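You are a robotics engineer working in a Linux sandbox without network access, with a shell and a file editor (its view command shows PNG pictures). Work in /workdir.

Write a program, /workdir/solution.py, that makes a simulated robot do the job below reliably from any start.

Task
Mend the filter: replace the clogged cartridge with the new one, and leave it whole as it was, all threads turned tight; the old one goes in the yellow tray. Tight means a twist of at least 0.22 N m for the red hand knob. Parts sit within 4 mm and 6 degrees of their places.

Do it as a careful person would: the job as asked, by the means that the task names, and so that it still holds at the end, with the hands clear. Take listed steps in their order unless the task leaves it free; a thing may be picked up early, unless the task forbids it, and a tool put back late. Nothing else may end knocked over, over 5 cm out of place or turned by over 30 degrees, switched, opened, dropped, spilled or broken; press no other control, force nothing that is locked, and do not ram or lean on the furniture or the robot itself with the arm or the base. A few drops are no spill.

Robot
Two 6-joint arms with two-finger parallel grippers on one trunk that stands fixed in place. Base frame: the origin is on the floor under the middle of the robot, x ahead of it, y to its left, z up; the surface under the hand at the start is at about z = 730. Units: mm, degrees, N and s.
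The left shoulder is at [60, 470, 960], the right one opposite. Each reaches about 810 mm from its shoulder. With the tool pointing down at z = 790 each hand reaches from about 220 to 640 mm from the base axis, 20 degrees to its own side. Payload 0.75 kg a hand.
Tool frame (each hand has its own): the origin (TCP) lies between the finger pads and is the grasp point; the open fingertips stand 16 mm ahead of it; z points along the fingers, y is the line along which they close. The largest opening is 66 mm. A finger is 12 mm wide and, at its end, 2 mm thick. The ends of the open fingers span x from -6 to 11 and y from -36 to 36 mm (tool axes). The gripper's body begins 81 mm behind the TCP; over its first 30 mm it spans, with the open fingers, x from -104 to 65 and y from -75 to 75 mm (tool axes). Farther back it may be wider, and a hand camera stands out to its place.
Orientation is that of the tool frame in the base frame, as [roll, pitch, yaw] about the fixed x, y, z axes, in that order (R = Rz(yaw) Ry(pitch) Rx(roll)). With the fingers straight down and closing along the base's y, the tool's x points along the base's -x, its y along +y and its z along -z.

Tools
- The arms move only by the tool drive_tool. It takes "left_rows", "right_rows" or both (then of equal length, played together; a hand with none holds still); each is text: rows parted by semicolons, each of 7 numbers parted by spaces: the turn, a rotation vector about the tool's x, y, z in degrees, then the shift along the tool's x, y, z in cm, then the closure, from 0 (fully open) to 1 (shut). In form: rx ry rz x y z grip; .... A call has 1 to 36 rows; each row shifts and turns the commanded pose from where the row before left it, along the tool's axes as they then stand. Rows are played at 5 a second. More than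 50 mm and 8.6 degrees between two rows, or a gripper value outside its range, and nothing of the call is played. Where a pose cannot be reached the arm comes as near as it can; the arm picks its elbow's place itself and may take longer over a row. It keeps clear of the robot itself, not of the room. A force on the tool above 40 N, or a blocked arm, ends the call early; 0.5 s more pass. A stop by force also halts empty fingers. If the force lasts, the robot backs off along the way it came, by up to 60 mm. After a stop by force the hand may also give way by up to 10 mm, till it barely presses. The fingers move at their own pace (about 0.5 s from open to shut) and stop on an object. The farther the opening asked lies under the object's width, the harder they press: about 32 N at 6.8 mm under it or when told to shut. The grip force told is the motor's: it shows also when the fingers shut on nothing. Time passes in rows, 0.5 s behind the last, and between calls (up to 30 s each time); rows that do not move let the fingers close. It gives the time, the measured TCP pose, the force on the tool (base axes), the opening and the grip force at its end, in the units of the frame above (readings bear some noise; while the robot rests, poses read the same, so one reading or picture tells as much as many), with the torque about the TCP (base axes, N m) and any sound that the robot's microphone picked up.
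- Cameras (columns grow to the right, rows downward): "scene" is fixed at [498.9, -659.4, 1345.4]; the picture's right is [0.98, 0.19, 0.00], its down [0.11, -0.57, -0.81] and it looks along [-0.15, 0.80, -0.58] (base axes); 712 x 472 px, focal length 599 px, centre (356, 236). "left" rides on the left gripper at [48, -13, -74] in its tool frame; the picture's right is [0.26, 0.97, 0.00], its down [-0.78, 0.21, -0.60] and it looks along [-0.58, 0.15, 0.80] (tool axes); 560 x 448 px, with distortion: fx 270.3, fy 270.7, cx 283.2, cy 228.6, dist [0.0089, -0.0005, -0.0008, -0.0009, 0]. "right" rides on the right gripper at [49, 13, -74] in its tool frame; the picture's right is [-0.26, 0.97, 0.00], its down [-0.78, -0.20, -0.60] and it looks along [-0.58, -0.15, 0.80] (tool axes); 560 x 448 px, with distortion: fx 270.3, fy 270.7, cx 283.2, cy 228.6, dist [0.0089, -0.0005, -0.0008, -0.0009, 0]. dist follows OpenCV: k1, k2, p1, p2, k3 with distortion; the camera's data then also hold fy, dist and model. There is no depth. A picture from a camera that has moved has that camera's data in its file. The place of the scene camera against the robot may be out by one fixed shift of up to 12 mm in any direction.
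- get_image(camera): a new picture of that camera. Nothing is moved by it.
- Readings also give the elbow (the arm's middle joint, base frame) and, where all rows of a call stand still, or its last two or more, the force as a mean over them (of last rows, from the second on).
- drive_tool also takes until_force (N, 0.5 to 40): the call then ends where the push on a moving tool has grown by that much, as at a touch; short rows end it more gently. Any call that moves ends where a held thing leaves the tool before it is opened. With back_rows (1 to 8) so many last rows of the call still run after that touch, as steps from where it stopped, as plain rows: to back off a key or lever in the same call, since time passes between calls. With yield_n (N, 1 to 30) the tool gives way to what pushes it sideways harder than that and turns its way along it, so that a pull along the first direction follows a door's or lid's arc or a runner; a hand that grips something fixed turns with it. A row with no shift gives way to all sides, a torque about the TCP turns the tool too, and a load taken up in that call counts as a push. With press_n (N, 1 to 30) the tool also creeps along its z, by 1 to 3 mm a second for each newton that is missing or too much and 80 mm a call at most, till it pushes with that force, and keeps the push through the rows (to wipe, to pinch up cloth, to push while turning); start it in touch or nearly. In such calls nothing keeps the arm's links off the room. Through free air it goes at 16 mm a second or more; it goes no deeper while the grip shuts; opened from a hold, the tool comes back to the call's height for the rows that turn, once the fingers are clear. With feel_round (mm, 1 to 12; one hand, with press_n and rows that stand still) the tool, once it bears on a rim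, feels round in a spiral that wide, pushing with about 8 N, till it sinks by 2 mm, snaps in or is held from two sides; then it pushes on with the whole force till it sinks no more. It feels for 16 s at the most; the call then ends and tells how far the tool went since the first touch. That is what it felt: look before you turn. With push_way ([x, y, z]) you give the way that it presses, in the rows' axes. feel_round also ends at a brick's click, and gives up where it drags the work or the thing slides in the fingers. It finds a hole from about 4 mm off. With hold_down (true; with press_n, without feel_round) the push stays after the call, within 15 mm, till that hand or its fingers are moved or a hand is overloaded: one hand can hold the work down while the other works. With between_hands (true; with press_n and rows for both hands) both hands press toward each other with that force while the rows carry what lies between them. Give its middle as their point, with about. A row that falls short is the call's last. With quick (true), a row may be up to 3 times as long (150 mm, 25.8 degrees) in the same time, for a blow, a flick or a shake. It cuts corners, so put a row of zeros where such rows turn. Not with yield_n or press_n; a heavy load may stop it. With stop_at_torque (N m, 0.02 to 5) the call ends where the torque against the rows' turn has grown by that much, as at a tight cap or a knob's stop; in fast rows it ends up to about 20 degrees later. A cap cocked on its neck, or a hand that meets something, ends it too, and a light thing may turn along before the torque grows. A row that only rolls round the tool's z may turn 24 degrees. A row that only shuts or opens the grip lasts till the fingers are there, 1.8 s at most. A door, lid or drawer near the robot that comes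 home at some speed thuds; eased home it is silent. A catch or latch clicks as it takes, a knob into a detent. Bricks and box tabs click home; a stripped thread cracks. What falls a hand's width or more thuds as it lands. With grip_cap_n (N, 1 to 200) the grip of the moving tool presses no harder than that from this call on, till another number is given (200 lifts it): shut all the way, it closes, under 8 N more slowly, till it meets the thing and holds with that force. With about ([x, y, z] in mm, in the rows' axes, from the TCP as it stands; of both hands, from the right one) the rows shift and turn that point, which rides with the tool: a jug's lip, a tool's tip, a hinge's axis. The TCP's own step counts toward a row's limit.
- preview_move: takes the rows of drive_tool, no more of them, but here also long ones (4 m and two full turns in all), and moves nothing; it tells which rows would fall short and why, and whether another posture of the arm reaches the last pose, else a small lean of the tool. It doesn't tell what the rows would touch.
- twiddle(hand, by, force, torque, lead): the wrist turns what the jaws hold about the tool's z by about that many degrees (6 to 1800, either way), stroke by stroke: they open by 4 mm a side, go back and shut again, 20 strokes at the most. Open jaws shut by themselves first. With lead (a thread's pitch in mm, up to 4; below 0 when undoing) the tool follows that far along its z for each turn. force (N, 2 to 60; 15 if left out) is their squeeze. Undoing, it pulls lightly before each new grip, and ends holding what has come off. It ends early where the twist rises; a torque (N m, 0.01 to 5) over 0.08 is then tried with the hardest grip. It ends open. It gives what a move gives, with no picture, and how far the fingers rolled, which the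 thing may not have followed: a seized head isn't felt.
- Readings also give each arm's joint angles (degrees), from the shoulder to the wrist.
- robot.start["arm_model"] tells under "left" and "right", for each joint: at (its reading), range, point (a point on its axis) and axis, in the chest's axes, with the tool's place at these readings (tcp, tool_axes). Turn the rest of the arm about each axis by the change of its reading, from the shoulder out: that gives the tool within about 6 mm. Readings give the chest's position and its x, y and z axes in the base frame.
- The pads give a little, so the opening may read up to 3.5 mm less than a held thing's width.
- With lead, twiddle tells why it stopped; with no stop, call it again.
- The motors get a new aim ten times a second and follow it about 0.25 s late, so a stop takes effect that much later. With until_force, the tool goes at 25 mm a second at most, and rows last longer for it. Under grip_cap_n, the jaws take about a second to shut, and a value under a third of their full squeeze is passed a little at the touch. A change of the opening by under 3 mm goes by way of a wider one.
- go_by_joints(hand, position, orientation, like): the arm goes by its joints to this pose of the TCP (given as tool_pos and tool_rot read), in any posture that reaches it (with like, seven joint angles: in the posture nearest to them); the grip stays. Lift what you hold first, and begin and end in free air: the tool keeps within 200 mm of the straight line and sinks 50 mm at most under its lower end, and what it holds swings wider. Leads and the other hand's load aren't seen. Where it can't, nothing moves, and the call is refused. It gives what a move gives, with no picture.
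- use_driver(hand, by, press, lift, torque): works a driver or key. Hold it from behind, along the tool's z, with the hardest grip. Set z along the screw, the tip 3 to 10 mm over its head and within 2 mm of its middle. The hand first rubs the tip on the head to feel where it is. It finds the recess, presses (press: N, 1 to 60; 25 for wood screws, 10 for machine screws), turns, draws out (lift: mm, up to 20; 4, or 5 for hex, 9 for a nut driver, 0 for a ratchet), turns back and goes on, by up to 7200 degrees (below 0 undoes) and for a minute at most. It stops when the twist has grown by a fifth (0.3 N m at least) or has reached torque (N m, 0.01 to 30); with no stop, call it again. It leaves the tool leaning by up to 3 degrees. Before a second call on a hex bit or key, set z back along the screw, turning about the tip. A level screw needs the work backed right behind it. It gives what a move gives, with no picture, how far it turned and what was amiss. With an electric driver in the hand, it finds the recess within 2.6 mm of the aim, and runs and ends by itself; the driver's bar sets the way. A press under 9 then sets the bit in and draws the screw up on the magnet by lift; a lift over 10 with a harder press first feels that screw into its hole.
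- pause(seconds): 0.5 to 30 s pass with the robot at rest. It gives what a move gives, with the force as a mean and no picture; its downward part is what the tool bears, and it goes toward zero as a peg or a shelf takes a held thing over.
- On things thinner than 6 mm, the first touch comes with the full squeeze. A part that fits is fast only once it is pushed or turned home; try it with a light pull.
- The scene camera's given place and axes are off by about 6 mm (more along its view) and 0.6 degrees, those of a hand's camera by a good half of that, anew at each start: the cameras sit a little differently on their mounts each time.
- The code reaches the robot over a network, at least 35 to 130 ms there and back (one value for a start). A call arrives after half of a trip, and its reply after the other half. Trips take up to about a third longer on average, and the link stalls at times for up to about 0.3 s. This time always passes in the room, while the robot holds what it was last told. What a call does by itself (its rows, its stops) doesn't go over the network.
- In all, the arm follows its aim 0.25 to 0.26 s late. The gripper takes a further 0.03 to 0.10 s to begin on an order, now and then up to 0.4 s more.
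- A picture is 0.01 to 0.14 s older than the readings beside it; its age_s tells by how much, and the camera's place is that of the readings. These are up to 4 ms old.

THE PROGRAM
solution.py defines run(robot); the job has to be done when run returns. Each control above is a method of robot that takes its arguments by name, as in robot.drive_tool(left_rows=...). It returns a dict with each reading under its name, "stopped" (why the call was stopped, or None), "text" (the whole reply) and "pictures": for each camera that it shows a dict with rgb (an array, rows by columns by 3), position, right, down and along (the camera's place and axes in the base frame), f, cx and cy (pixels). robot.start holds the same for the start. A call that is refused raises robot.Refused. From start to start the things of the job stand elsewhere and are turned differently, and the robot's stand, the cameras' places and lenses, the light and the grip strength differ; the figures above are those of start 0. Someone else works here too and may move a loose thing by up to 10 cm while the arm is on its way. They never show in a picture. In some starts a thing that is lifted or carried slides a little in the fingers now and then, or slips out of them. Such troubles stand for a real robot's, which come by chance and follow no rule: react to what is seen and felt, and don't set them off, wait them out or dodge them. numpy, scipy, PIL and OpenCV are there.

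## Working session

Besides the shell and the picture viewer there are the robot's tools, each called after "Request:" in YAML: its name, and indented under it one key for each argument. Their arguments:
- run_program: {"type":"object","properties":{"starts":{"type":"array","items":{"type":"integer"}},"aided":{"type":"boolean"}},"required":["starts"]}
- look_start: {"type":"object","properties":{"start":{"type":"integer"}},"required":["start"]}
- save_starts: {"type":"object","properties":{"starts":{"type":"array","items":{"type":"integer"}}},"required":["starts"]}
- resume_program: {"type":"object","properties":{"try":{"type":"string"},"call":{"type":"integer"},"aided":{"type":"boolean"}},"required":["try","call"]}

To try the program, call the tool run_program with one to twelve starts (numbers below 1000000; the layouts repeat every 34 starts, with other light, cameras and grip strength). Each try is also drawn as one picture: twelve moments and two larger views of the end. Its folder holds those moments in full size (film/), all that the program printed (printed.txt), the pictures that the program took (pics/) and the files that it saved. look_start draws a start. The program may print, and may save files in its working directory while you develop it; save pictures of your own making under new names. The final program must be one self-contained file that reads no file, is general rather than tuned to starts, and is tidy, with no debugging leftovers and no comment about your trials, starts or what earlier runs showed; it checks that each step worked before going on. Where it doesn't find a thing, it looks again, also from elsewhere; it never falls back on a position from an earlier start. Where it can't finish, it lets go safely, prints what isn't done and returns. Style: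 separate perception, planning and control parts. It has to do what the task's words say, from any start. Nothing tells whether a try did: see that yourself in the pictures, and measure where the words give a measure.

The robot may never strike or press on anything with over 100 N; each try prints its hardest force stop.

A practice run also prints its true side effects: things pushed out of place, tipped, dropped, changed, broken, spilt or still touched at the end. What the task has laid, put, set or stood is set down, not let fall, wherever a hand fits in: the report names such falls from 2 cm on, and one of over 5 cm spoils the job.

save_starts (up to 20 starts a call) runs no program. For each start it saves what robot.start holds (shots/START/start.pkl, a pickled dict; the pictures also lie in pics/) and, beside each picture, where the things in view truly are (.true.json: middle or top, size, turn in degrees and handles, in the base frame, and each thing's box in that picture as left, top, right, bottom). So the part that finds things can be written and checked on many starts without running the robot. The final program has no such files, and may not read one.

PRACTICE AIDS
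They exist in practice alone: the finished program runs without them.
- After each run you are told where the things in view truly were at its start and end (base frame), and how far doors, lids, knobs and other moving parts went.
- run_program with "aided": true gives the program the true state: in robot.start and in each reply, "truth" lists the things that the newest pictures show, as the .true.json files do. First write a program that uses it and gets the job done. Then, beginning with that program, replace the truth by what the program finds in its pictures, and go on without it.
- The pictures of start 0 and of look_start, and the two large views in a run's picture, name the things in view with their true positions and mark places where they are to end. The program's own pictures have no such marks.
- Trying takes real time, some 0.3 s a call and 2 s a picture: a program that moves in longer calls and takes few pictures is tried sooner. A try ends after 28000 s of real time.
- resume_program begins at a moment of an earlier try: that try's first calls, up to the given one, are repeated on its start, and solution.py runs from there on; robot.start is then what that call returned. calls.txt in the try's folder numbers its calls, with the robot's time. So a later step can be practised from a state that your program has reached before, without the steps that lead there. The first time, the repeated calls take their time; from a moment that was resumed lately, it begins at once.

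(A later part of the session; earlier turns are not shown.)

```bash
cd /workdir && cat src/g_job.py dev/rec.py dev/e4.py dev/mk.sh dev/ed.py dev/mock.py dev/vl.py
```

```text
# ======================================================================================
# Control: the job
# ======================================================================================

STAND_EDGE = vec(185, 0, 860)           # the upper front edge of the robot's base plate, base frame
PARKING = vec(300, 420, 1030)           # of the left hand, base frame
KNOB_REACH = 568.0                      # the stud's largest level distance from the shoulder
PITCH, THREAD_LENGTH = 1.25, 8.0
TIGHT = 0.35
STROKE_END = 165.0


class Job:
    """The steps of the repair. The near arm works at the pot; the other one passes cartridges on."""

    def __init__(self, robot):
        self.robot, self.scene = robot, Scene()
        self.arms = [Arm(robot, side, self.scene) for side in ("left", "right")]
        self.near, self.parked = None, []

    # ---- looking ---------------------------------------------------------------------

    def find_kit(self):
        data = self.robot.start["pictures"]
        origin = locate_kit([arm.camera.prepare(data[arm.side], arm.width) for arm in self.arms] + [Picture(data["scene"])])
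        for arm in self.arms:
            arm.kit = Pose(origin)
        pictures = [arm.look(data[arm.side]) for arm in self.arms]
        if not all(picture.located for picture in pictures):
            raise Trouble("the kit's board is not to be seen")
        shift = np.mean([arm.error[3:] for arm in self.arms], axis=0) * (1, 1, 0)
        for arm in self.arms:
            arm.kit, arm.error = Pose(origin - shift), arm.error - np.r_[0, 0, 0, shift]
        self.scene.stand = STAND_EDGE - (origin - shift)
        self.near = min(self.arms, key=lambda arm: self.stud_distance(arm) + 20 * (arm.side == "left"))
        self.scene.find_tray(pictures[0])
        if not self.scene.find(pictures[1], self.scene.new):
            self.search(self.scene.new)

    def stud_distance(self, arm):
        return norm((arm.kit(self.scene.pot.p) - arm.kinematics.shoulder)[:2])

    def survey(self, y):
        """Pictures of the bench from above, first of the part around this y."""
        views = [(arm, arm.kit.inverse()(vec(330, sign * side_y, 1020)), heading)
                 for arm, sign in zip(self.arms, (1, -1)) for side_y, heading in ((120, 0), (220, 25), (300, -25))]
        for arm, place, heading in sorted(views, key=lambda view: abs(view[1][1] - y)):
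            if not arm.part:
                self.use(arm)
                arm.travel(Pose(place, turn(heading * EZ) @ UPSIDE_DOWN))
                picture = arm.look()
                if picture.located:
                    yield picture

    def search(self, part):
        y = -200 if part.pose is None else part.pose.p[1]
        if not any(self.scene.find(picture, part) for picture in self.survey(y)):
            raise Trouble(f"the {part.name} is not to be seen")

    # ---- handling --------------------------------------------------------------------

    def park(self, arm):
        if arm not in self.parked:
            place = arm.kit.inverse()(PARKING * (1, 1 if arm.side == "left" else -1, 1))
            arm.travel(with_roll(arm, Pose(place, UPSIDE_DOWN), np.clip(arm.joints[ROLL], -120, 120) or 1, 10))
            self.parked.append(arm)

    def use(self, arm):
        """Clears the bench for this arm."""
        self.park(self.arms[arm is self.arms[0]])
        self.parked = [other for other in self.parked if other is not arm]

    def pick(self, arm, part, plan):
        """Grips a part; tells whether it was still where the plan has it."""
        self.use(arm)
        arm.open()
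        expected = part.pose = plan.pose @ plan.hold
        arm.travel(raised(plan.pose, hover_height(part, part.upright)))
        if not self.scene.find(arm.look(), part):
            self.search(part)
            return False
        if norm(part.pose.p - expected.p) > 15 or angle_between(part.pose.axis, expected.axis) > 15:
            return False
        arm.move(aligned(plan.pose, plan.hold, part.pose, part.step), 12)
        self.scene.find(arm.look(), part)
        self.close_on(arm, part, plan.hold)
        return True

    def close_on(self, arm, part, hold):
        goal = aligned(arm.pose, hold, part.pose, part.step)
        if norm(goal.p - arm.pose.p) > 12:
            raise Trouble(f"the fingers did not get round the {part.name}")
        arm.settle(goal, across=1.2, height=2)
        if not arm.grip(part):
            raise Trouble(f"the fingers missed the {part.name}")

    def set_down(self, arm, place):
        part = arm.part
        plan = plan_reach(self.scene, arm, part, place, arm.hold, hover_height(part))
        if plan is None:
            raise Trouble(f"the place for the {part.name} is out of reach")
        arm.travel(raised(plan.pose, hover_height(part)))
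        arm.look()
        arm.move(aligned(plan.pose, arm.hold, place).shifted(-5 * EZ), 9, free=False)
        self.release(arm)
        part.pose = Pose((*part.pose.p[:2], place.p[2]), part.pose.R)
        if not self.scene.find(arm.look(), part) or not part.upright:
            raise Trouble(f"the {part.name} does not stand where it was put")

    def release(self, arm):
        """Opens the fingers and lifts them off the part."""
        part = arm.part
        arm.open()
        arm.move(within_reach(arm, arm.pose.shifted((hover_height(part) + 3) * EZ)))

    def lift_off(self, arm):
        """Lifts the held part clear of what it stands on, or of the stud."""
        part = arm.part
        height = self.scene.on_stud(OVER_STUD).p[2] - arm.held_pose.p[2] if part.fitted else 30
        goal = arm.pose.shifted(height * EZ)
        arm.move(goal, 14, free=not part.fitted)
        if arm.pose.p[2] < goal.p[2] - 8:
            raise Trouble(f"the {part.name} does not come up")
        part.fitted = False

    def pass_on(self, part, taker):
        """Stands a loose part upright where the taker can grasp it."""
        plans = {arm: plan_any_grasp(self.scene, arm, part) for arm in self.arms}
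        if not any(plans.values()):
            raise Trouble(f"the {part.name} is out of reach")
        arm = min(filter(plans.get, self.arms), key=lambda arm: plans[arm].cost)
        if self.pick(arm, part, plans[arm]):
            self.lift_off(arm)
            self.set_down(arm, free_spot(self.scene, part, [(arm, arm.hold), (taker, hold_for(part, part.lean))]))

    def fetch(self, part, arm):
        """Ends with the part lifted in this arm's fingers, held so that it can be fitted."""
        for _ in range(6):
            if arm.part is part:
                return
            plan = plan_grasp(self.scene, arm, part)
            if plan is None and part.fitted:
                raise Trouble(f"the {part.name} is out of reach")
            if plan is None:
                self.pass_on(part, arm)
            elif self.pick(arm, part, plan):
                if part.fitted and part is self.scene.knob:
                    self.unscrew(arm)
                self.lift_off(arm)
        raise Trouble(f"the {part.name} could not be picked up")

    def thread_on(self, arm):
        """Lowers the held part over the stud's tip."""
        part, scene = arm.part, self.scene
        plan = plan_reach(scene, arm, part, scene.on_stud(part.seat), arm.hold, OVER_STUD - part.seat)
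        if plan is None:
            raise Trouble("the stud is out of reach")
        pose = with_roll(arm, plan.pose, STROKE_END, 1) if part is scene.knob else plan.pose

        def tool_at(height):
            return aligned(pose, arm.hold, scene.on_stud(height))

        arm.travel(tool_at(OVER_STUD))
        arm.look()
        entry = STUD_TOP - part.bore
        arm.move(arm.above(tool_at(entry), 6), 12)
        arm.look()
        arm.settle(arm.above(tool_at(entry), 6), arm.hold(part.bore * EZ), across=0.5)
        depth = min(entry - part.seat, 8)
        arm.lift(scene.on_stud(entry - depth).p[2] - arm.held_pose.p[2], free=False)
        return tool_at

    # ---- the knob's thread -----------------------------------------------------------

    def regrip(self, arm, roll):
        """Lets go of the knob on its stud, turns the hand to about this roll and grips again."""
        knob = self.scene.knob
        hold = hold_for(knob, 0)
        arm.open(52)
        arm.roll_to(arm.solve(with_roll(arm, knob.pose @ hold.inverse(), roll, 36))[0][ROLL])
        if not self.scene.find(arm.look(), knob):
            raise Trouble("the knob is not to be seen on its stud")
        self.close_on(arm, knob, hold)

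    def comes_free(self, arm):
        """Pulls lightly at the knob."""
        before = arm.pose.p[2]
        arm.lift(5, free=False)
        if arm.pose.p[2] - before > 3:
            return True
        arm.ease_off()
        return False

    def unscrew(self, arm):
        for _ in range(14):
            if arm.joints[ROLL] > 0:
                self.regrip(arm, 3 - FULL_ROLL)
            rise = self.scene.knob.pose.p[2] - self.scene.on_stud(self.scene.knob.seat).p[2]
            arm.roll_to(STROKE_END)
            if rise > THREAD_LENGTH / 2 and self.comes_free(arm):
                return
        raise Trouble("the knob does not come off")

    # ---- the steps -------------------------------------------------------------------

    def put_aside(self, part, takers=()):
        scene, arm = self.scene, self.near
        if part.fitted or arm.part is part:
            self.fetch(part, arm)
            spared = free_spot(scene, scene.hood, [(arm, hold_for(scene.hood, scene.hood.lean))]) if scene.hood.fitted else None
            users = [(arm, arm.hold)] + [(taker, hold_for(part, part.lean)) for taker in takers]
            self.set_down(arm, free_spot(scene, part, users, spared))

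    def discard_old(self):
        old, scene, left = self.scene.old, self.scene, self.arms[0]
        if self.near is not left:
            self.put_aside(old, [left])
        self.fetch(old, left)
        self.set_down(left, Pose((*scene.tray.p[:2], TRAY_FLOOR)))

    def fit(self, part):
        arm = self.near
        self.fetch(part, arm)
        tool_at = self.thread_on(arm)
        arm.move(tool_at(part.seat - 4), 10, free=False)
        part.fitted = True
        self.release(arm)
        self.scene.find(arm.look(), part)

    def start_knob(self):
        arm, knob = self.near, self.scene.knob
        self.fetch(knob, arm)
        self.thread_on(arm)
        arm.roll_to(-STROKE_END)
        if self.comes_free(arm):
            raise Trouble("the knob does not take the thread")
        knob.fitted = True

    def run_down_knob(self):
        arm, knob = self.near, self.scene.knob
        for _ in range(12):
            self.regrip(arm, FULL_ROLL - 3)
            if knob.pose.p[2] - self.scene.on_stud(knob.seat).p[2] < 2.5:
                return
            arm.roll_to(-STROKE_END, stop_at_torque=0.2)

    def steps(self):
        scene = self.scene
        return [
            ("find the kit", self.find_kit),
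            ("take off the knob", lambda: self.put_aside(scene.knob)),
            ("take off the hood", lambda: self.put_aside(scene.hood)),
            ("put the old cartridge in the tray", self.discard_old),
            ("fit the new cartridge", lambda: self.fit(scene.new)),
            ("fit the hood", lambda: self.fit(scene.hood)),
            ("start the knob on its thread", self.start_knob),
            ("run the knob down", self.run_down_knob),
        ]


def run(robot):
    for name, step in Job(robot).steps():
        step()

# ---------------- development wrapper ----------------
import pickle, time, traceback, io
np.set_printoptions(precision=1, suppress=True, linewidth=220)
TRUE = {"old cartridge": "clogged cartridge", "new cartridge": "new cartridge", "hood": "filter hood", "knob": "red hand knob", "pot": "dust filter pot", "tray": "yellow tray"}
class Rec:
    def __init__(s, robot, first=0):
        s._r=robot; s.start=robot.start; s.Refused=robot.Refused; s.log=[('start',{},robot.start)]; s.truth={}; s.first=first; s.out=open('trace.txt','w'); s.looks=[]; s.P=None; s.last=robot.start
        s._t(robot.start)
    def _t(s,o):
        for t in o.get('truth',[]) or []:
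            if 'centre' in t: s.truth[t['name']]=t
        if 'filter kit board' in s.truth: s.P=vec(*s.truth['filter kit board']['centre'][:2],0)+(10,0,0)
    def __getattr__(s,n):
        if n.startswith('__'): raise AttributeError(n)
        f=getattr(s._r,n)
        def g(**k):
            o=f(**k); s.log.append((n,k,o)); s._t(o)
            if n!='get_image': s.last=o
            return o
        return g
    @property
    def n(s): return s.first+len(s.log)-1
    def say(s,*a): print(s.n,*a,file=s.out,flush=True)
    def tr(s,name):
        t=s.truth.get(TRUE.get(name))
        return f"T({' '.join('%d'%round(v) for v in vec(*t['centre'])-s.P)} y{t['yaw']:.0f} t{t['tilt']})" if t and s.P is not None else ''
    def save(s):
        slim=[(n,k,{a:({c:{x:y for x,y in d.items() if x!='rgb'} for c,d in b.items()} if a=='pictures' and b and n!='start' else b) for a,b in o.items()}) for n,k,o in s.log]
        pickle.dump((slim,s.looks),open('log.pkl','wb'))
REC=None
def plain(x):
    return {'p':x.p,'R':x.R} if isinstance(x,Pose) else x
def extra(o):
    return ' | '.join(l for l in o['text'].split('\n') if not l.startswith(('t:','left_','right_','chest','left joints allow','right joints allow')))
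def wrap(cls,name,before=None,after=None):
    f=getattr(cls,name)
    def g(self,*a,**k):
        if before: before(self,*a,**k)
        try: r=f(self,*a,**k)
        except Trouble as e:
            if cls is Arm and name=='_play': after(self,None,*a,**k)
            raise
        if after: after(self,r,*a,**k)
        return r
    setattr(cls,name,g)
def _after_play(a,r,steps,**k):
    p=a.pose; o=REC.last
    REC.say(f"{a.side[0]} t{o['t']:.1f} r{len(steps)} p{p.p} q{a.joints} F{a.force} Tz{a.torque@p.axis:.2f} w{a.width}", (f"held{a.held_pose.p}{np.degrees(a.held_pose.axis[:2])}" if a.part else f"tilt{np.degrees(p.axis[:2])}"), {x:y for x,y in k.items() if x!='grip_cap_n'} or '', extra(o))
wrap(Arm,'_play',after=_after_play)
def _after_look(a,pic,data=None):
    REC.looks.append(dict(n=REC.n,side=a.side,data=data or REC.log[-1][2]['pictures'][a.side],tool=plain(a.pose),read=plain(a.read),mount=plain(a.camera.mount),gain=a.camera.gain,width=a.width,part=a.part and a.part.name,hold=plain(a.hold),pot=plain(a.scene.pot),parts={p.name:plain(p.pose) for p in a.scene.parts},truth=dict(REC.truth),P=REC.P,located=pic.located))
    REC.say(f"  look {a.side[0]} {int(pic.located)} b{pic.board.count}/{pic.board.tried} pl{pic.plate.count}/{pic.plate.tried} err{a.error} pot{a.scene.pot.p[:2]} y{bearing(a.scene.pot.R[:,0]):.1f} {REC.tr('pot')}",
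            f"hold{a.hold(a.part.grip*EZ)} lean{np.degrees(np.arctan2(a.hold.axis[0],-a.hold.axis[2])):.1f},{np.degrees(a.hold.axis[1]):.1f} mid{a.held_pose(a.part.height/2*EZ)} {REC.tr(a.part.name)}" if a.part else '')
wrap(Arm,'look',after=_after_look)
wrap(HandCamera,'measure_hold',after=lambda s,r,*a: r is None and REC.say('  hold not seen'))
wrap(Scene,'find',after=lambda s,r,pic,part,*a,**k: REC.say(f"  find {part.name} {r}", part.pose is not None and f"{part.middle} tilt{angle_between(part.pose.axis,EZ):.0f} y{bearing(part.pose.R[:,0]):.0f}", REC.tr(part.name)))
wrap(Scene,'find_tray',after=lambda s,r,pic: REC.say(f"  tray {r} {s.tray.p} y{bearing(s.tray.R[:,0]):.0f}", REC.tr('tray')))
for _n in [n for n,f in vars(Job).items() if callable(f) and not n.startswith('_') and n not in ('survey','steps','use','stud_distance','close_on')]:
    wrap(Job,_n,before=lambda s,*a,_n=_n,**k: REC.say('==',_n,*[getattr(x,'name',getattr(x,'side',x.p if isinstance(x,Pose) else x if isinstance(x,(int,float)) else '')) for x in a]))
class _P(pickle.Pickler):
    def persistent_id(s,o):
        if o is REC: return 'robot'
        if isinstance(o,type) and globals().get(o.__name__) is o and o.__module__!='scipy.spatial.transform._rotation': return 'cls:'+o.__name__
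class _U(pickle.Unpickler):
    def persistent_load(s,i): return REC if i=='robot' else globals()[i[4:]]
def checkpoint(job,tag):
    _P(open(f'ck_{REC.n}.pkl','wb')).dump(job); print('checkpoint',tag,'call',REC.n,'t',REC.last.get('t'))
def restore(robot,path):
    global REC
    REC=Rec(robot,int(path.rsplit('_',1)[1][:-4])); job=_U(open(path,'rb')).load()
    if REC.P is None: REC.P=job.arms[0].kit.p.round(-1)
    return job
def begin(robot):
    global REC
    REC=Rec(robot); return Job(REC)
def do_steps(job,first=0,last=99):
    for name,step in job.steps()[first:last]:
        step(); checkpoint(job,name)
def run(robot):
    job=begin(robot)
    try: do_steps(job)
    except Exception: REC.say(traceback.format_exc()); print(traceback.format_exc()[-400:])
    finally: REC.save()
#!/bin/bash
cd /workdir; cat src/*.py dev/rec.py dev/$1 > solution.py; python3 -m py_compile solution.py
def sub(f,a,b,n=1):
    f='/workdir/'+f; s=open(f).read(); assert s.count(a)>=1,(f,a); open(f,'w').write(s.replace(a,b) if n==0 else s.replace(a,b,n))
def cut(f,a,b,new):
    f='/workdir/'+f; s=open(f).read(); i=s.index(a); j=s.index(b,i) if b else len(s); open(f,'w').write(s[:i]+new+s[j:])
"""planning-only check of the job on all layouts: the arms teleport, vision is the truth"""
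exec(open('/workdir/dev/lib.py').read())
import json,time
class R: pass
class Pic: located=True
def _play(self,steps,**o):
    self.joints=self.aim.copy(); self.read=self.kinematics.forward(self.joints)
    self.width=2*self.part.head.radius-1 if self.part else 66*(1-self.closure); self.rows=getattr(self,'rows',0)+len(steps)+3; return True
Arm._play=_play
JOINT_SAG*=0; JOINT_SLACK*=0
Arm.look=lambda self,data=None: Pic()
def _grip(self,part):
    self.closure=1; self.part=part; self.hold=self.pose.inverse()@part.pose; self.width=2*part.head.radius-1; return True
Arm.grip=_grip
Scene.find=lambda self,p,part: True
Scene.find_tray=lambda self,p: True
Job.unscrew=lambda self,arm: None
Job.comes_free=lambda self,arm: False
Job.run_down_knob=lambda self: None
OUT=[]
_sd=Job.set_down
def sd(self,arm,place,*a,**k):
    p=plan_reach(self.scene,arm,arm.part,place,arm.hold,hover_height(arm.part)); OUT.append(f"{arm.side[0]}:{arm.part.name[:3]}->({place.p[0]:.0f},{place.p[1]:.0f})c{p.cost if p else -1:.0f}"+(f"q{arm.solve(p.pose)[0][3:].round()}" if p and p.pose.axis[2]>-.9 else '')); _sd(self,arm,place,*a,**k)
Job.set_down=sd
_pk=Job.pick
def pk(self,arm,part,plan):
    OUT.append(f"{arm.side[0]}^{part.name[:3]} c{plan.cost:.0f}"+(f" lean{np.degrees(np.arctan2(plan.hold.axis[0],-plan.hold.axis[2])):.0f} yz{plan.pose.R[2,1]:.2f} q{arm.solve(plan.pose)[0][3:].round()}" if not part.upright else '')); return _pk(self,arm,part,plan)
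Job.pick=pk
def setup(s):
    r=R(); r.start=st=pickle.load(open(f'/workdir/shots/{s}/start.pkl','rb')); T={}
    for c in ('scene','left','right'):
        for t in json.load(open(f'/workdir/shots/{s}/pics/000_{c}.true.json'))['things']:
            if 'centre' in t: T[t['name']]=t
    P=vec(*T['filter kit board']['centre'][:2],0)+(10,0,0); j=Job(r); n=T['new cartridge']
    for a in j.arms: a.kit=Pose(P)
    j.scene.stand=STAND_EDGE-P
    Rn=turn((n['yaw']+90)*EZ)@turn(n['tilt']*EY); j.scene.new.pose=Pose(vec(*n['centre'])-P-Rn@(42.5*EZ),Rn)
    j.near=min(j.arms,key=lambda a:j.stud_distance(a)+20*(a.side=='left'))
    ex=j.stud_distance(j.near)-KNOB_REACH
    if ex>0: j.scene.move_pot(j.scene.pot.shifted(ex*1.35*EY*(1 if j.near.side=='left' else -1)))
    return j,P
if __name__=='__main__':
  for s in [int(a) for a in sys.argv[1:]] or range(34):
    j,P=setup(s); OUT.clear(); t0=time.time()
    try:
        for name,step in j.steps()[1:]: step()
    except Trouble as e: OUT.append(f'!!! {name}: {e}')
    print(s,P[:2],j.near.side,*OUT,f'{time.time()-t0:.1f}s rows',sum(getattr(a,'rows',0) for a in j.arms),flush=True)
"""view logged looks with the model drawn in: vl.py run cols scale n1 n2 ..."""
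exec(open('/workdir/dev/lib.py').read())
def P_(d): return d and Pose(d['p'],d['R'])
def looks(run): return {l['n']:l for l in loadlog(run)[1] if l['n'] or l['side']=='left'}
def pic_of(l,hold=True):
    cam=HandCamera(P_(l['mount'])); cam.gain=l['gain']; cam.finger_count=999
    p=cam.prepare(l['data'],l['width']); p.camera=P_(l['tool'])@cam.mount; sc=Scene(); sc.pot=P_(l['pot'])
    for part in sc.parts: part.pose=P_(l['parts'][part.name])
    held=next((q for q in sc.parts if q.name==l['part']),None)
    if held: held.pose=P_(l['tool'])@P_(l['hold'])
    return p,sc,cam,held
def overlay(l,S=1,plain=False,box=None):
    p,sc,cam,held=pic_of(l); eye=p.camera.p
    e=board_edges(eye)+pot_edges(sc.pot.inverse()(eye)).placed(sc.pot); vis=lambda pts: p.project(pts[p.camera.inverse()(pts)[:,2]>10])
    parts=[q.edges(q.pose.inverse()(eye)).placed(q.pose).points for q in sc.parts if q.pose is not None]
    return draw(p,[] if plain else [vis(e.points),vis(np.vstack(parts))],S=S,text=f"{l['n']} {l['side']} {l['part']}",box=box)
if __name__=='__main__':
    L=looks(sys.argv[1]); show([overlay(L[abs(int(n))],float(sys.argv[3]),n.startswith('-')) for n in sys.argv[4:]],int(sys.argv[2]))
```

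```bash
cd /workdir && cat dev/lib.py && cut -c1-230 runs/009*/trace.txt | head -190
```

```text
import glob,pickle,sys
for _f in sorted(glob.glob('/workdir/src/*.py')): exec(open(_f).read())
np.set_printoptions(precision=2, suppress=True, linewidth=220)
def loadlog(run): return pickle.load(open(glob.glob(f'/workdir/runs/{run}*/log.pkl')[0],'rb'))
def rpose(o,h): return Pose(o[h+'_tool_pos'],Rotation.from_euler('xyz',o[h+'_tool_rot'],degrees=True).as_matrix())
def show(ims,cols=2,out='/tmp/m.png'):
    h=max(i.shape[0] for i in ims); w=max(i.shape[1] for i in ims)
    W=np.zeros((h*((len(ims)+cols-1)//cols),w*cols,3),np.uint8)
    for k,i in enumerate(ims): W[(k//cols)*h:(k//cols)*h+i.shape[0],(k%cols)*w:(k%cols)*w+i.shape[1]]=i
    cv2.imwrite(out,W[...,::-1])
def draw(pic,pix=(),S=2,box=None,text='',cols=((255,0,255),(0,255,255),(255,255,0),(0,255,0))):
    x0,y0,x1,y1=box or (0,0,*pic.size.astype(int))
    im=cv2.resize(pic.rgb.astype(np.uint8)[y0:y1,x0:x1],None,fx=S,fy=S,interpolation=cv2.INTER_CUBIC)
    for u,col in zip(pix,cols):
        for p in np.reshape(u,(-1,2))-[x0,y0]:
            if abs(p).max()<3000: cv2.circle(im,(int((p[0]+.5)*S*16-8),int((p[1]+.5)*S*16-8)),12,col,-1,cv2.LINE_AA,4)
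    cv2.putText(im,text,(3,12),0,.45,(255,0,255))
    return im
def joints_trace(log,h,lo=0,hi=999):
    st=log[0][2]; K=Kinematics(st,h); c=rpose(st,h); qp=K.rest; up=K.rest; out=[]
    for i,(n,k,o) in enumerate(log):
        if n!='drive_tool' or h+'_rows' not in k: continue
        for r in k[h+'_rows'].split(';'):
            r=np.array(r.split(),float); c=c@Pose(r[3:6]*10,turn(r[:3]))
        q,_=K.inverse(rpose(o,h),np.array(o[h+'_joint angles'])[K.joints]); u,_=K.inverse(c,q)
        pose,ax,pt=K._chain(q); tau=np.cross(ax,pose.p-pt)@np.array(o[h+'_force'])/1000+ax@np.array(o[h+'_torque'])
        if lo<=i<=hi: out.append((i,u-up,q-qp,u-q,tau,q))
        qp,up=q,u
    return out
0 == find_kit
0   look l 1 b87/140 pl61/66 err[  2.3  -2.2   0.4 -19.2 -11.4  -0.6] pot[-0.2 -0.2] y-0.1 T(0 0 813 y-90 t0) 
0   look r 1 b221/237 pl43/43 err[  1.1  -0.4   2.5 -22.6  -7.3  -2. ] pot[-0.3 -0.2] y-0.0 T(0 0 813 y-90 t0) 
0   tray True [  0. 245. 742.] y0 T(0 245 757 y-90 t0)
0   find new cartridge True [  49.6 -204.1  784.3] tilt0 y0 T(50 -204 784 y-153 t0)
0 == put_aside knob
0 == fetch knob left
0 == pick left knob 
0 == park right
1 r t5.9 r17 p[-122.5 -570.2 1033.9] q[ 11.1 -22.  116.7  -0.1  84.5 -26.3] F[-1.  -0.9 -0.9] Tz-0.00 w66.1 tilt[1.2 1.3]  
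2 l t9.1 r13 p[ -0.3   2.1 926.9] q[40.2 26.8 77.5  3.1 75.9 39.1] F[-4.2  3.8 -2.2] Tz-0.06 w66.1 tilt[0.2 0.1]  
3   look l 1 b38/58 pl35/36 err[ 0.6 -2.1 -0.8  1.6 -1.6  0.7] pot[-0.6 -0.2] y-0.5 T(0 0 813 y-90 t0) 
3   find knob False [ -0.6  -0.2 885. ] tilt0 y0 T(0 0 885 y-90 t0)
3 == search knob
3 == park right
4 l t11.6 r9 p[ -90.2  -31.4 1020.4] q[51.7 17.  74.9  1.8 88.8 52.2] F[ 1.2 -0.5 -0.4] Tz0.03 w66.1 tilt[0.3 0.1]  
5   look l 1 b200/230 pl58/64 err[ 0.7 -2.7  0.3  1.4 -3.8 -0.3] pot[-0.3  0. ] y0.1 T(0 0 813 y-90 t0) 
5   find knob True [ -0.7   0.1 884.3] tilt0 y1 T(0 0 885 y-90 t0)
5 == pick left knob 
5 == park right
6 l t14.1 r9 p[ -2.4   0.6 924.9] q[40.6 27.9 76.1  2.3 78.  40.2] F[ 1.2 -1.4  0.2] Tz0.01 w66.1 tilt[-0.2  0.3]  
7   look l 1 b39/55 pl36/39 err[ 1.2 -2.4 -0.3  1.  -3.6 -0.5] pot[-0.5 -0. ] y0.1 T(0 0 813 y-90 t0) 
7   find knob True [ -1.1  -0.1 885.1] tilt0 y0 T(0 0 885 y-90 t0)
8 l t16.4 r8 p[  0.9  -0.9 894.5] q[40.3 29.9 78.8  2.6 72.5 40.2] F[ 3.7 -3.2 -0.2] Tz-0.02 w66.1 tilt[-0.1  0.1]  
9   look l 1 b30/38 pl30/32 err[ 1.3 -2.3 -0.4  0.8 -4.2 -0.4] pot[-0.6  0.4] y0.1 T(0 0 813 y-90 t0) 
9   find knob True [ -0.7   0.4 885. ] tilt0 y1 T(0 0 885 y-90 t0)
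10 l t17.9 r4 p[ -0.9   0.5 892.7] q[40.4 29.9 79.2  2.4 72.7 40.2] F[ 3.2 -1.5 -0.5] Tz-0.02 w66.1 tilt[-0.5  0.6]  
11 l t19.2 r4 p[ -0.6   1.6 891.2] q[40.2 29.5 80.1  2.6 71.7 40.8] F[ 2.5 -2.1 -0.7] Tz-0.01 w66.1 tilt[-0.1  0.2]  
12 l t20.6 r4 p[ -0.5   1.2 891.3] q[40.2 29.5 80.   2.6 71.6 40.9] F[ 2.4 -2.6  1.4] Tz-0.02 w66.1 tilt[-0.1  0.1]  
13 l t21.9 r3 p[ -0.5  -0.2 891.2] q[40.2 29.5 80.1  2.8 71.3 40.9] F[ 1.9 -1.4 -0.4] Tz-0.00 w36.8 tilt[-0.  -0.2]  
13 == unscrew left
13 == regrip left -168.0
14 l t22.9 r2 p[ -0.4   0.  891.2] q[40.2 29.5 80.2  2.7 71.2 40.9] F[ 0.8 -1.  -0.4] Tz-0.02 w51.9 tilt[ 0.1 -0.2]  
15 l t25.3 r9 p[ -0.6   0.  891.3] q[  40.2   29.5   80.2    2.8   71.2 -138.7] F[ 4.8 -3.4  0.9] Tz-0.00 w51.9 tilt[-0.  -0.2]  
16   look l 1 b34/34 pl29/29 err[ 1.1 -2.3 -0.5 -0.2 -3.8 -0.5] pot[0.1 0.2] y-0.0 T(0 0 813 y-90 t0) 
16   find knob True [ -1.8  -0.1 884.1] tilt0 y-0 T(0 0 885 y-90 t0)
17 l t26.9 r4 p[ -2.3   0.4 891.2] q[  40.5   29.5   80.2    2.3   71.4 -139.7] F[ 2.7 -2.   0. ] Tz0.01 w51.9 tilt[0.1 0. ]  
18 l t28.2 r3 p[ -1.9   0.1 891. ] q[  40.5   29.4   80.3    2.2   71.1 -139.7] F[ 4.4 -3.7  0.5] Tz0.02 w36.8 tilt[ 0.3 -0.1]  
19 l t31.8 r15 p[ -1.7   0.9 891.8] q[ 40.5  29.3  80.2   2.2  71.2 164.5] F[ 3.1 -1.8  1. ] Tz0.04 w36.8 held[ -1.6   0.9 872.9][-0.1 -0.3]  
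19 == regrip left -168.0
20 l t32.9 r2 p[ -2.3   0.3 891.7] q[ 40.5  29.4  80.2   2.4  71.3 165. ] F[ 1.8 -0.2  0.3] Tz-0.02 w51.9 tilt[ 0.1 -0.1]  
21 l t36.7 r16 p[ -2.3   0.2 891.7] q[  40.5   29.3   80.3    2.4   71.2 -159.1] F[-0.5  1.1 -1.6] Tz-0.03 w51.9 tilt[ 0.2 -0.1]  
22   look l 1 b41/41 pl34/36 err[ 1.  -2.3 -0.5 -0.1 -3.7 -0.5] pot[-0.2  0.2] y0.0 T(0 0 813 y-90 t0) 
22   find knob True [ -0.9   0.1 886. ] tilt0 y-56 T(0 0 886 y-146 t0)
23 l t38.1 r4 p[ -2.2   0.1 893.8] q[  40.5   29.3   79.9    2.4   71.7 -160.2] F[ 1.4 -2.2  0.3] Tz0.02 w51.9 tilt[ 0.1 -0.1]  
24 l t39.5 r4 p[  0.1  -1.3 893.9] q[  40.4   29.4   79.8    2.5   71.1 -160.3] F[ 4.3 -4.   0.4] Tz-0.01 w51.9 tilt[ 0.6 -0.6]  
25 l t40.9 r4 p[ -1.4   0.3 893.9] q[  40.5   29.3   79.8    2.2   71.7 -160.2] F[-3.8  3.9 -1.2] Tz0.03 w51.9 tilt[ 0.2 -0. ]  
26 l t42.2 r3 p[ -1.4   0.2 894. ] q[  40.5   29.3   79.8    2.1   71.7 -160.1] F[ 1.9  0.2 -0.5] Tz0.02 w36.8 tilt[0.4 0. ]  
27 l t46.0 r16 p[ -1.1   0.2 894.9] q[ 40.5  29.3  79.7   2.2  71.8 164.5] F[-4.4  4.7  0.1] Tz0.04 w36.8 held[ -0.8  -0.1 874.9][-0.1 -0.3]  
27 == regrip left -168.0
28 l t47.0 r2 p[ -0.9   0.3 895. ] q[ 40.5  29.3  79.6   2.2  71.9 164.9] F[-1.6  1.9  0.2] Tz0.00 w51.9 tilt[0.3 0. ]  
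29 l t50.8 r16 p[ -0.5  -0.1 894.5] q[  40.5   29.3   79.8    2.2   71.5 -158.7] F[ 5.5 -3.7  0. ] Tz-0.01 w51.9 tilt[ 0.5 -0.2]  
30   look l 1 b41/41 pl33/36 err[ 1.  -2.3 -0.5 -0.2 -3.6 -0.6] pot[0. 0.] y0.0 T(0 0 813 y-90 t0) 
30   find knob True [ -2.    0.3 886.1] tilt0 y-92 T(0 0 887 y178 t0)
31 l t52.2 r4 p[ -1.2   0.1 894.4] q[  40.5   29.2   79.9    2.2   71.5 -158.7] F[-2.7  2.5 -1.7] Tz0.03 w51.9 tilt[ 0.4 -0.2]  
32 l t53.6 r3 p[ -1.7   0.4 894.5] q[  40.5   29.3   79.8    2.2   71.8 -158.8] F[-2.9  3.1 -2.6] Tz-0.06 w36.8 tilt[0.3 0. ]  
33 l t57.4 r16 p[ -1.3   0.6 895.5] q[ 40.4  29.2  79.7   2.3  71.9 164.8] F[-2.5  1.6  0. ] Tz0.08 w36.8 held[ -1.4   0.9 875.1][-0.1 -0.1]  
33 == regrip left -168.0
34 l t58.5 r2 p[ -1.    0.7 895.4] q[ 40.4  29.2  79.7   2.2  71.9 165.2] F[ 2.1 -2.7 -0.5] Tz0.04 w51.9 tilt[ 0.3 -0. ]  
35 l t62.3 r16 p[ -0.8  -0.3 895.2] q[  40.4   29.2   79.7    2.3   71.5 -159.8] F[ 1.4 -1.4  1. ] Tz-0.03 w51.9 tilt[ 0.4 -0.3]  
36   look l 1 b41/44 pl34/36 err[ 1.  -2.3 -0.6 -0.3 -3.6 -0.6] pot[-0.2  0.1] y0.0 T(0 0 813 y-90 t0) 
36   find knob True [ -1.6   0.  887.6] tilt0 y-128 T(0 0 888 y142 t0)
37 l t63.8 r3 p[ -0.6   0.2 895.2] q[  40.4   29.2   79.8    2.3   71.5 -159.8] F[ 0.1 -0.5  0.7] Tz0.04 w36.8 tilt[ 0.4 -0.4]  
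38 l t67.5 r16 p[ -0.9  -0.5 896.3] q[ 40.4  29.1  79.7   2.4  71.7 164.5] F[ 3.1 -1.7  3.1] Tz0.08 w36.8 held[ -1.4   0.2 876.7][-0.2 -0. ]  
38 == regrip left -168.0
39 l t69.5 r2 p[ -1.   -0.6 896.2] q[ 40.5  29.1  79.7   2.4  71.6 164.6] F[ 0.6 -0.4  0.9] Tz0.04 w51.9 tilt[ 0.4 -0.4]  
40 l t73.3 r16 p[ -0.9  -0.3 896.9] q[  40.4   29.1   79.5    2.4   71.9 -159.1] F[-1.7  1.4  0.7] Tz0.05 w51.9 tilt[ 0.3 -0.3]  
41   look l 1 b42/42 pl35/36 err[ 1.  -2.3 -0.5 -0.2 -3.6 -0.7] pot[-0.2  0.1] y0.0 T(0 0 813 y-90 t0) 
41   find knob True [ -2.1   0.3 888.1] tilt0 y-164 T(0 0 889 y106 t0)
42 l t74.8 r4 p[ -3.5   0.7 896.9] q[  40.4   29.1   79.5    2.6   72.7 -159.1] F[-1.4  0.1 -0.1] Tz-0.01 w51.9 tilt[-0.4  0. ]  
43 l t76.2 r4 p[ -1.8   0.3 896.9] q[  40.4   29.1   79.5    2.4   72.2 -159.1] F[ 2.2 -0.7  0.9] Tz-0.03 w51.9 tilt[ 0.1 -0.2]  
44 l t77.5 r3 p[ -1.7   0.5 896.9] q[  40.4   29.1   79.5    2.4   72.2 -159.2] F[ 1.2 -0.2  1.2] Tz0.03 w36.8 tilt[ 0.1 -0.1]  
45 l t81.3 r16 p[ -1.3   0.9 897.8] q[ 40.3  29.   79.6   2.4  72.2 164.6] F[ 1.3 -1.4  6.6] Tz0.04 w36.8 held[ -1.4   1.2 877. ][-0.1  0.1]  
45 == regrip left -168.0
46 l t83.3 r2 p[ -1.5   0.8 897.8] q[ 40.3  29.   79.6   2.5  72.2 164.7] F[ 1.4 -0.5  0.8] Tz-0.01 w51.9 tilt[ 0.1 -0.3]  
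47 l t87.1 r16 p[ -1.6   1.1 897.7] q[  40.4   29.    79.6    2.3   72.2 -159.9] F[-0.1 -0.3  1. ] Tz0.03 w51.9 tilt[ 0.2 -0.2]  
48   look l 1 b41/44 pl35/36 err[ 1.  -2.3 -0.5 -0.3 -3.6 -0.7] pot[-0.1  0. ] y0.0 T(0 0 813 y-90 t0) 
48   find knob True [ -0.4   0.1 890.9] tilt0 y160 T(0 0 890 y70 t0)
49 l t88.5 r4 p[  0.4  -1.1 897.6] q[  40.4   29.    79.6    2.5   71.4 -160. ] F[ 3.1 -2.6  1.8] Tz-0.06 w51.9 tilt[ 0.7 -0.7]  
50 l t89.9 r4 p[ -0.3  -0.5 897.4] q[  40.4   29.    79.7    2.5   71.6 -160. ] F[ 0.5 -1.5 -0.2] Tz-0.01 w51.9 tilt[ 0.6 -0.6]  
51 l t91.3 r3 p[ -0.1   0.  897.3] q[  40.3   29.    79.7    2.4   71.6 -160. ] F[ 3.  -2.6  2.6] Tz-0.02 w36.8 tilt[ 0.6 -0.5]  
52 l t95.0 r16 p[ -0.7  -0.5 898.3] q[ 40.5  28.9  79.6   2.3  71.8 164.7] F[ 0.1 -1.5  0. ] Tz0.06 w36.8 held[ -0.8  -0.2 879.9][-0.2 -0.2]  
52 == comes_free left
53 l t96.4 r4 p[ -0.8  -0.6 898.3] q[ 40.5  28.9  79.6   2.3  71.8 165.1] F[ 6.3 -4.6 -9.5] Tz0.03 w36.8 held[ -0.9  -0.3 879.9][-0.2 -0.2]  
54 l t97.2 r1 p[ -0.8  -0.5 898.3] q[ 40.5  28.9  79.6   2.2  71.8 165.1] F[ 1.  -0.4 -3.5] Tz0.00 w36.8 held[ -0.9  -0.2 879.9][-0.3 -0.3]  
54 == regrip left -168.0
55 l t98.3 r2 p[ -1.   -0.4 898.4] q[ 40.5  28.9  79.6   2.3  71.9 165.1] F[-1.8  0.4 -0.9] Tz0.03 w51.9 tilt[ 0.6 -0.3]  
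56 l t102.1 r16 p[ -1.   -0.1 898.5] q[  40.5   28.9   79.6    2.1   71.9 -158.1] F[ 3.7 -3.1  0.1] Tz0.00 w51.9 tilt[ 0.6 -0.2]  
57   look l 1 b41/41 pl35/36 err[ 1.  -2.3 -0.5 -0.3 -3.7 -0.7] pot[-0.2  0.2] y0.1 T(0 0 813 y-90 t0) 
57   find knob True [ -2.2   0.4 890.4] tilt0 y125 T(0 0 892 y35 t0)
58 l t103.6 r4 p[ -3.2   0.5 898.8] q[  40.6   28.8   79.7    2.3   72.4 -158.7] F[ 0.9 -0.3 -0.6] Tz-0.05 w51.9 tilt[ 0.2 -0.1]  
59 l t105.1 r3 p[ -2.8   0.9 898.8] q[  40.5   28.8   79.6    2.2   72.5 -158.7] F[ 0.8 -1.   1.1] Tz-0.01 w36.8 tilt[0.2 0. ]  
60 l t108.9 r16 p[ -2.2   1.  899.5] q[ 40.5  28.9  79.5   2.2  72.6 164.6] F[ 2.  -1.1  4.3] Tz0.05 w36.8 held[ -1.7   0.4 879.1][-0.1 -0.1]  
60 == comes_free left
61 l t110.3 r4 p[ -2.2   1.1 903.7] q[ 40.4  28.2  79.7   2.3  72.5 165. ] F[ 3.2 -1.7 -3.3] Tz0.03 w36.8 held[ -1.6   0.3 883.3][-0.5  0.2]  
61 == lift_off left
62 l t112.0 r6 p[ -3.    1.3 917.5] q[ 40.5  27.6  78.    2.2  75.2 165.1] F[-0.6  0.6 -4.8] Tz0.02 w36.8 held[ -2.5   0.6 897.1][-0.2 -0. ]  
62 == set_down left [-40. 120. 742.]
63 l t116.8 r15 p[-40.7 120.7 796.8] q[ 30.3  23.1 112.9   3.1  45.4 145.4] F[ 1.3 -0.3 -1.8] Tz0.00 w36.8 held[-40.4 120.  776.4][0.1 0.1]  
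64   hold not seen
64   look l 1 b68/74 pl6/14 err[ 0.8 -1.8 -1.3  1.  -2.9 -0.1] pot[-0.2  0.2] y0.1 T(0 0 813 y-90 t0) hold[0.8 0.  0.4] lean0.1,-0.0 mid[-39.1 120.7 789. ] T(-39 119 789 y-11 t1)
65 l t119.5 r9 p[-39.8 122.  761.9] q[ 30.5  27.9 113.8   2.7  39.3 145.8] F[-3.3  2.3 14.8] Tz-0.01 w36.8 held[-39.5 121.3 741.5][ 0.1 -0. ]  
65 == release left
66 l t121.9 r2 p[-39.8 121.9 761.9] q[ 30.5  28.  113.8   2.7  39.3 145.8] F[ 1.3 -0.3  0.5] Tz-0.04 w65.8 tilt[ 0.  -0.1]  
67 l t124.1 r7 p[-39.  117.7 801.1] q[ 30.9  22.5 112.9   2.7  45.2 146. ] F[ 1.6 -1.1 -1.7] Tz-0.01 w65.8 tilt[ 0.3 -0.5]  
68   look l 1 b76/89 pl13/15 err[ 0.8 -1.8 -1.2  1.  -2.8 -0.2] pot[ 0.4 -1. ] y0.3 T(0 0 813 y-90 t0) 
68   find knob True [-39.8 119.7 753.7] tilt0 y80 T(-40 119 754 y-11 t0)
68 == put_aside hood
68 == fetch hood left
68 == pick left hood 
68 == park right
69 l t127.6 r14 p[ -0.1   2.1 901.4] q[ 39.   22.1  91.1   6.4  56.9 157.4] F[-2.6  2.1 -1. ] Tz-0.04 w65.8 tilt[ 5.8 -9.8]  
70   look l 1 b139/152 pl7/11 err[ 1.  -1.9 -0.8 -0.5 -3.9 -0.8] pot[ 0.4 -1. ] y0.3 T(0 0 813 y-90 t0) 
70   find hood True [ -0.3  -0.6 836.1] tilt0 y120 T(0 0 834 y-90 t0)
71 l t129.9 r8 p[ -0.8  -1.2 874. ] q[ 38.8  24.5  92.9   7.9  52.5 155. ] F[ 0.9 -0.4  0. ] Tz-0.00 w65.8 tilt[  5.8 -10.3]  
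72   look l 1 b114/126 pl9/10 err[ 1.  -1.9 -0.9 -0.9 -4.2 -0.8] pot[ 0.4 -1. ] y0.3 T(0 0 813 y-90 t0) 
72   find hood True [ -0.4  -0.3 835.7] tilt0 y120 T(0 0 834 y-90 t0)
73 l t131.3 r4 p[  0.3  -0.2 873.9] q[ 38.8  24.6  92.8   7.1  52.5 155.3] F[ 0.9  0.  -0.4] Tz0.02 w65.8 tilt[ 6.1 -9.9]  
74 l t132.7 r3 p[ -0.5  -1.2 874.1] q[ 38.9  24.5  92.8   7.4  52.5 155.4] F[ 0.1 -1.2 -0.1] Tz-0.02 w38.6 tilt[  6.  -10.1]  
74 == lift_off left
75 l t135.7 r12 p[ -1.5  -1.1 971.9] q[ 38.9  18.2  83.    6.4  68.6 157.7] F[-0.6  0.  -4. ] Tz0.01 w38.6 held[ -1.7  -0.4 895. ][-0.2 -0.1]  
75 == set_down left [ -80. -150.  742.]
76 l t139.6 r16 p[ -82.7 -150.2  844.7] q[ 56.6  38.3  74.8   8.   57.  153.2] F[-3.   4.  -1.6] Tz-0.06 w38.6 held[ -83.2 -148.8  767.8][ 0.3 -0.5]  
77   look l 1 b110/113 pl0/0 err[ 0.3 -1.9 -0.7 -2.1 -4.7 -1.5] pot[ 0.4 -1. ] y0.3 T(0 0 813 y-90 t0) hold[-0.9 -0.1  0.9] lean11.5,0.2 mid[ -84.  -150.4  805.4] T(-84 -150 806 y-110 t0)
78 l t141.8 r8 p[ -78.6 -151.3  818.7] q[ 56.3  41.1  74.8   8.1  54.3 152.3] F[-3.7  5.   8. ] Tz0.01 w38.6 held[ -78.4 -151.   741.6][-0.1  0.3]  
78 == release left
79 l t143.8 r2 p[ -78.5 -151.6  818.7] q[ 56.3  41.1  74.9   8.   54.  152.3] F[ 3.2 -4.2  0.6] Tz-0.00 w65.5 tilt[  2.  -11.7]  
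80 l t146.0 r7 p[ -77.1 -153.   852.7] q[ 56.3  38.5  72.7   7.5  58.5 153.1] F[-0.1 -0.8 -0.1] Tz0.00 w65.5 tilt[  2.2 -11.9]  
81   look l 1 b125/140 pl32/32 err[ 0.3 -1.9 -0.6 -2.2 -4.8 -1.6] pot[-0.9 -0.5] y-0.3 T(0 0 813 y-90 t0) 
81   find hood True [ -79.4 -150.5  780.4] tilt0 y99 T(-79 -151 780 y-110 t0)
81 == discard_old
81 == fetch old cartridge left
81 == pick left old cartridge 
81 == park right
82 l t148.7 r10 p[ -0.5   0.  879.4] q[ 38.6  23.9  92.6   7.3  53.3 155.7] F[-1.8  0.7 -1.5] Tz0.03 w65.5 tilt[  6.2 -10.7]  
83   look l 1 b107/130 pl10/10 err[ 1.1 -2.  -0.8 -1.1 -4.5 -0.4] pot[-0.9 -0.5] y-0.3 T(0 0 813 y-90 t0) 
83   find old cartridge True [ -0.9  -0.5 805.4] tilt0 y120 T(0 0 804 y-90 t0)
84 l t151.2 r9 p[  0.1  -2.2 836.2] q[ 38.6  28.2  95.2   9.   46.2 154.4] F[ 0.7 -0.6  0.6] Tz0.03 w65.5 tilt[  6.1 -10.7]  
85   look l 1 b58/70 pl4/4 err[ 0.9 -1.9 -1.1 -1.3 -4.8 -0.7] pot[-0.9 -0.5] y-0.3 T(0 0 813 y-90 t0) 
85   find old cartridge True [ -0.6  -0.4 805.3] tilt0 y120 T(0 0 804 y-90 t0)
86 l t152.7 r4 p[ -0.7   0.3 834.1] q[ 38.6  28.2  95.4   8.3  46.3 154.6] F[-0.2  0.6 -0.6] Tz0.02 w65.5 tilt[  5.9 -10.3]  
87 l t154.0 r3 p[ -0.6   0.1 834.5] q[ 38.7  28.2  95.3   8.2  46.6 154.7] F[-2.9  2.3  0.3] Tz-0.02 w53.1 tilt[  5.9 -10.2]  
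87 == lift_off left
88 l t157.4 r14 p[ -0.8  -0.7 968.4] q[ 38.7  18.6  83.1   6.6  68.5 158.1] F[-0.8  0.9 -4.2] Tz0.02 w53.1 held[ -1.   -1.  896.7][ 0.3 -0.1]  
88 == set_down left [  0. 245. 746.]
89 l t161.6 r17 p[ -0.6 243.  863. ] q[  7.3   8.8 120.   11.3  43.1 140.7] F[-0.3 -0.5 -1.8] Tz-0.01 w53.1 held[ -0.  242.2 791.3][-0.2  0.4]  
90   look l 1 b45/56 pl14/15 err[ 2.  -1.3 -1.3 -1.1 -2.2 -1.1] pot[-0.9 -0.4] y-0.4 T(0 0 813 y-90 t0) hold[ 0.3 -0.1  0.7] lean12.1,-0.2 mid[ -0.4 245.8 833.4] T(0 246 833 y-70 t1)
91 l t164.3 r10 p[  2.6 244.3 818.4] q[  6.9  14.7 122.8  15.7  33.4 135.9] F[-1.6  1.4 18.1] Tz0.02 w53.1 held[  3.7 243.7 746.8][-0.6  0.3]  
91 == release left
92 l t166.3 r2 p[  2.8 244.5 818.5] q[  6.9  14.7 122.7  15.6  33.4 135.9] F[0.5 0.3 0.9] Tz-0.02 w66.1 tilt[ 9.9 -7.8]  
93 l t168.4 r8 p[  4.1 244.  867.3] q[  6.9   8.1 120.2  12.9  42.  139.8] F[ 0.7 -0.4  0. ] Tz-0.02 w66.1 tilt[10.2 -8. ]  
94   look l 1 b70/99 pl17/19 err[ 1.9 -1.2 -1.3 -1.  -2.  -1.3] pot[-0.9 -0.5] y-0.4 T(0 0 813 y-90 t0) 
94   find old cartridge True [  2.8 243.3 789.4] tilt0 y141 T(3 244 788 y-70 t0)
94 == fit new cartridge
94 == fetch new cartridge left
94 == pass_on new cartridge left
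94 == pick right new cartridge 
94 == park left
95 l t171.4 r11 p[-121.4  269.2 1031.8] q[  9.7 -21.1 116.6   2.4  84.7 110.6] F[ 0.3  1.3 -0.4] Tz0.02 w66.1 tilt[ 0.6 -0.3]  
96 r t177.2 r26 p[  44.7 -199.7  852. ] q[ 44.2  46.6  57.4   4.8  66.5 155.1] F[4.1 3.2 1. ] Tz0.02 w66.1 tilt[ 3.7 11. ]  
97   look r 1 b69/80 pl10/11 err[ 0.8 -0.8  2.   1.2 -0.2 -0.3] pot[-0.9 -0.5] y-0.4 T(0 0 813 y-90 t0) 
97   find new cartridge True [  50.3 -203.9  784.9] tilt0 y-110 T(50 -204 784 y-153 t0)
98 r t179.7 r9 p[  47.1 -202.9  812.1] q[ 44.   49.5  60.2   5.5  60.9 153.8] F[2.  1.8 0.4] Tz0.04 w66.1 tilt[ 3.9 10.9]  
99   look r 1 b56/58 pl0/0 err[ 0.8 -0.9  2.   0.9 -0.3  0.2] pot[-0.9 -0.5] y-0.4 T(0 0 813 y-90 t0) 
99   find new cartridge True [  50.3 -203.6  785.1] tilt0 y-110 T(50 -204 784 y-153 t0)
100 r t181.2 r4 p[  48.6 -202.4  814. ] q[ 43.8  49.6  59.7   5.9  61.2 153.3] F[-5.3 -4.1 -0.3] Tz-0.01 w66.1 tilt[ 3.8 11.2]  
101 r t182.5 r4 p[  51.  -204.   813.8] q[ 43.8  49.7  59.6   5.   61.  153.4] F[-2.6 -1.5 -0.7] Tz0.01 w66.1 tilt[ 4.6 10.8]  
102 r t184.1 r3 p[  50.5 -204.   814.7] q[ 43.8  49.7  59.4   5.2  61.4 153.2] F[-2.8 -2.6  0.6] Tz0.01 w51.3 tilt[ 4.2 10.8]  
102 == lift_off right
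103 r t186.3 r8 p[  49.6 -204.9  839.7] q[ 43.8  48.   57.6   5.   65.5 153.9] F[-1.6 -2.2 -1.4] Tz-0.04 w51.3 held[  49.6 -205.3  767.6][0.1 0.5]  
103 == set_down right [  40. -150.  742.]
105 r t197.3 r48 p[  40.8 -149.8  859.2] q[  50.9   57.5   35.5   -4.5   77.6 -157.1] F[-6.  -7.8 -1.8] Tz-0.03 w51.3 held[  41.2 -149.9  787.1][-0.1  0.2]  
106   look r 1 b84/103 pl45/50 err[ 0.8 -0.4  2.1  0.5 -0.3 -0.8] pot[ 0.1 -0.4] y-0.4 T(0 0 813 y-90 t0) hold[-0.8  0.1  2.1] lean15.7,0.9 mid[  38.  -150.8  827.6] T(40 -148 829 y168 t0)
107 r t200.0 r10 p[  41.8 -150.7  814. ] q[  51.7   55.1   49.6   -8.3   61.9 -153.8] F[6.9 8.  0.8] Tz-0.03 w51.3 held[  42.2 -150.6  740.7][-0.4 -0.2]  
107 == release right
108 r t201.2 r2 p[  41.8 -150.5  814.3] q[  51.7   55.1   49.5   -8.3   62.  -153.8] F[ 0.8  0.2 -1.1] Tz0.00 w66.1 tilt[14.2  7.3]  
109 r t203.4 r8 p[  41.2 -151.1  856. ] q[  51.7   52.5   46.3   -7.8   67.9 -154.8] F[5.2 5.6 0. ] Tz0.02 w66.1 tilt[14.   7.1]  
110   look r 1 b95/112 pl37/42 err[ 0.6 -0.5  2.1  0.2 -0.3 -0.6] pot[ 0.1 -0.2] y-0.3 T(0 0 813 y-90 t0) 
110   find new cartridge True [  44.  -150.3  784.9] tilt0 y-153 T(44 -149 784 y167 t0)
110 == pick left new cartridge 
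110 == park right
112 r t215.1 r51 p[-123.7 -571.5 1033.3] q[ 11.2 -22.6 117.6   0.4  84.  143.3] F[-0.8  0.   1.3] Tz0.04 w66.1 tilt[1.3 1.2]  
113 l t219.7 r20 p[  46.1 -147.7  846.5] q[ 46.7  57.3  38.3   6.7  74.  153.9] F[ 3.2 -3.8  0.6] Tz-0.05 w66.1 tilt[  3.3 -10.1]  
114   look l 1 b84/89 pl61/64 err[ 1.  -2.1 -0.2 -1.1 -6.5 -0. ] pot[-0.4 -0.2] y-0.2 T(0 0 813 y-90 t0) 
114   find new cartridge True [  43.7 -150.9  785. ] tilt0 y107 T(44 -149 784 y167 t0)
115 l t222.3 r8 p[  44.3 -149.3  814.1] q[ 46.3  58.6  42.3   8.   69.3 151.3] F[-6.5  6.1 -0.8] Tz-0.02 w66.1 tilt[  3.5 -11.3]  
116   look l 1 b60/66 pl48/64 err[ 0.8 -2.1 -0.2 -1.3 -6.2 -0.4] pot[-0.5 -0.2] y0.1 T(0 0 813 y-90 t0) 
116   find new cartridge True [  44.  -150.3  785. ] tilt0 y107 T(44 -149 784 y167 t0)
117 l t223.7 r4 p[  45.5 -151.6  814.3] q[ 46.4  58.7  42.    8.2  68.8 151.4] F[ 4.6 -5.4  0.3] Tz-0.00 w66.1 tilt[  3.8 -12.1]  
118 l t225.1 r4 p[  44.3 -150.   816.9] q[ 46.3  58.6  41.6   8.2  70.  151.4] F[-6.9  8.2 -0.6] Tz0.01 w66.1 tilt[  3.3 -11.6]  
```

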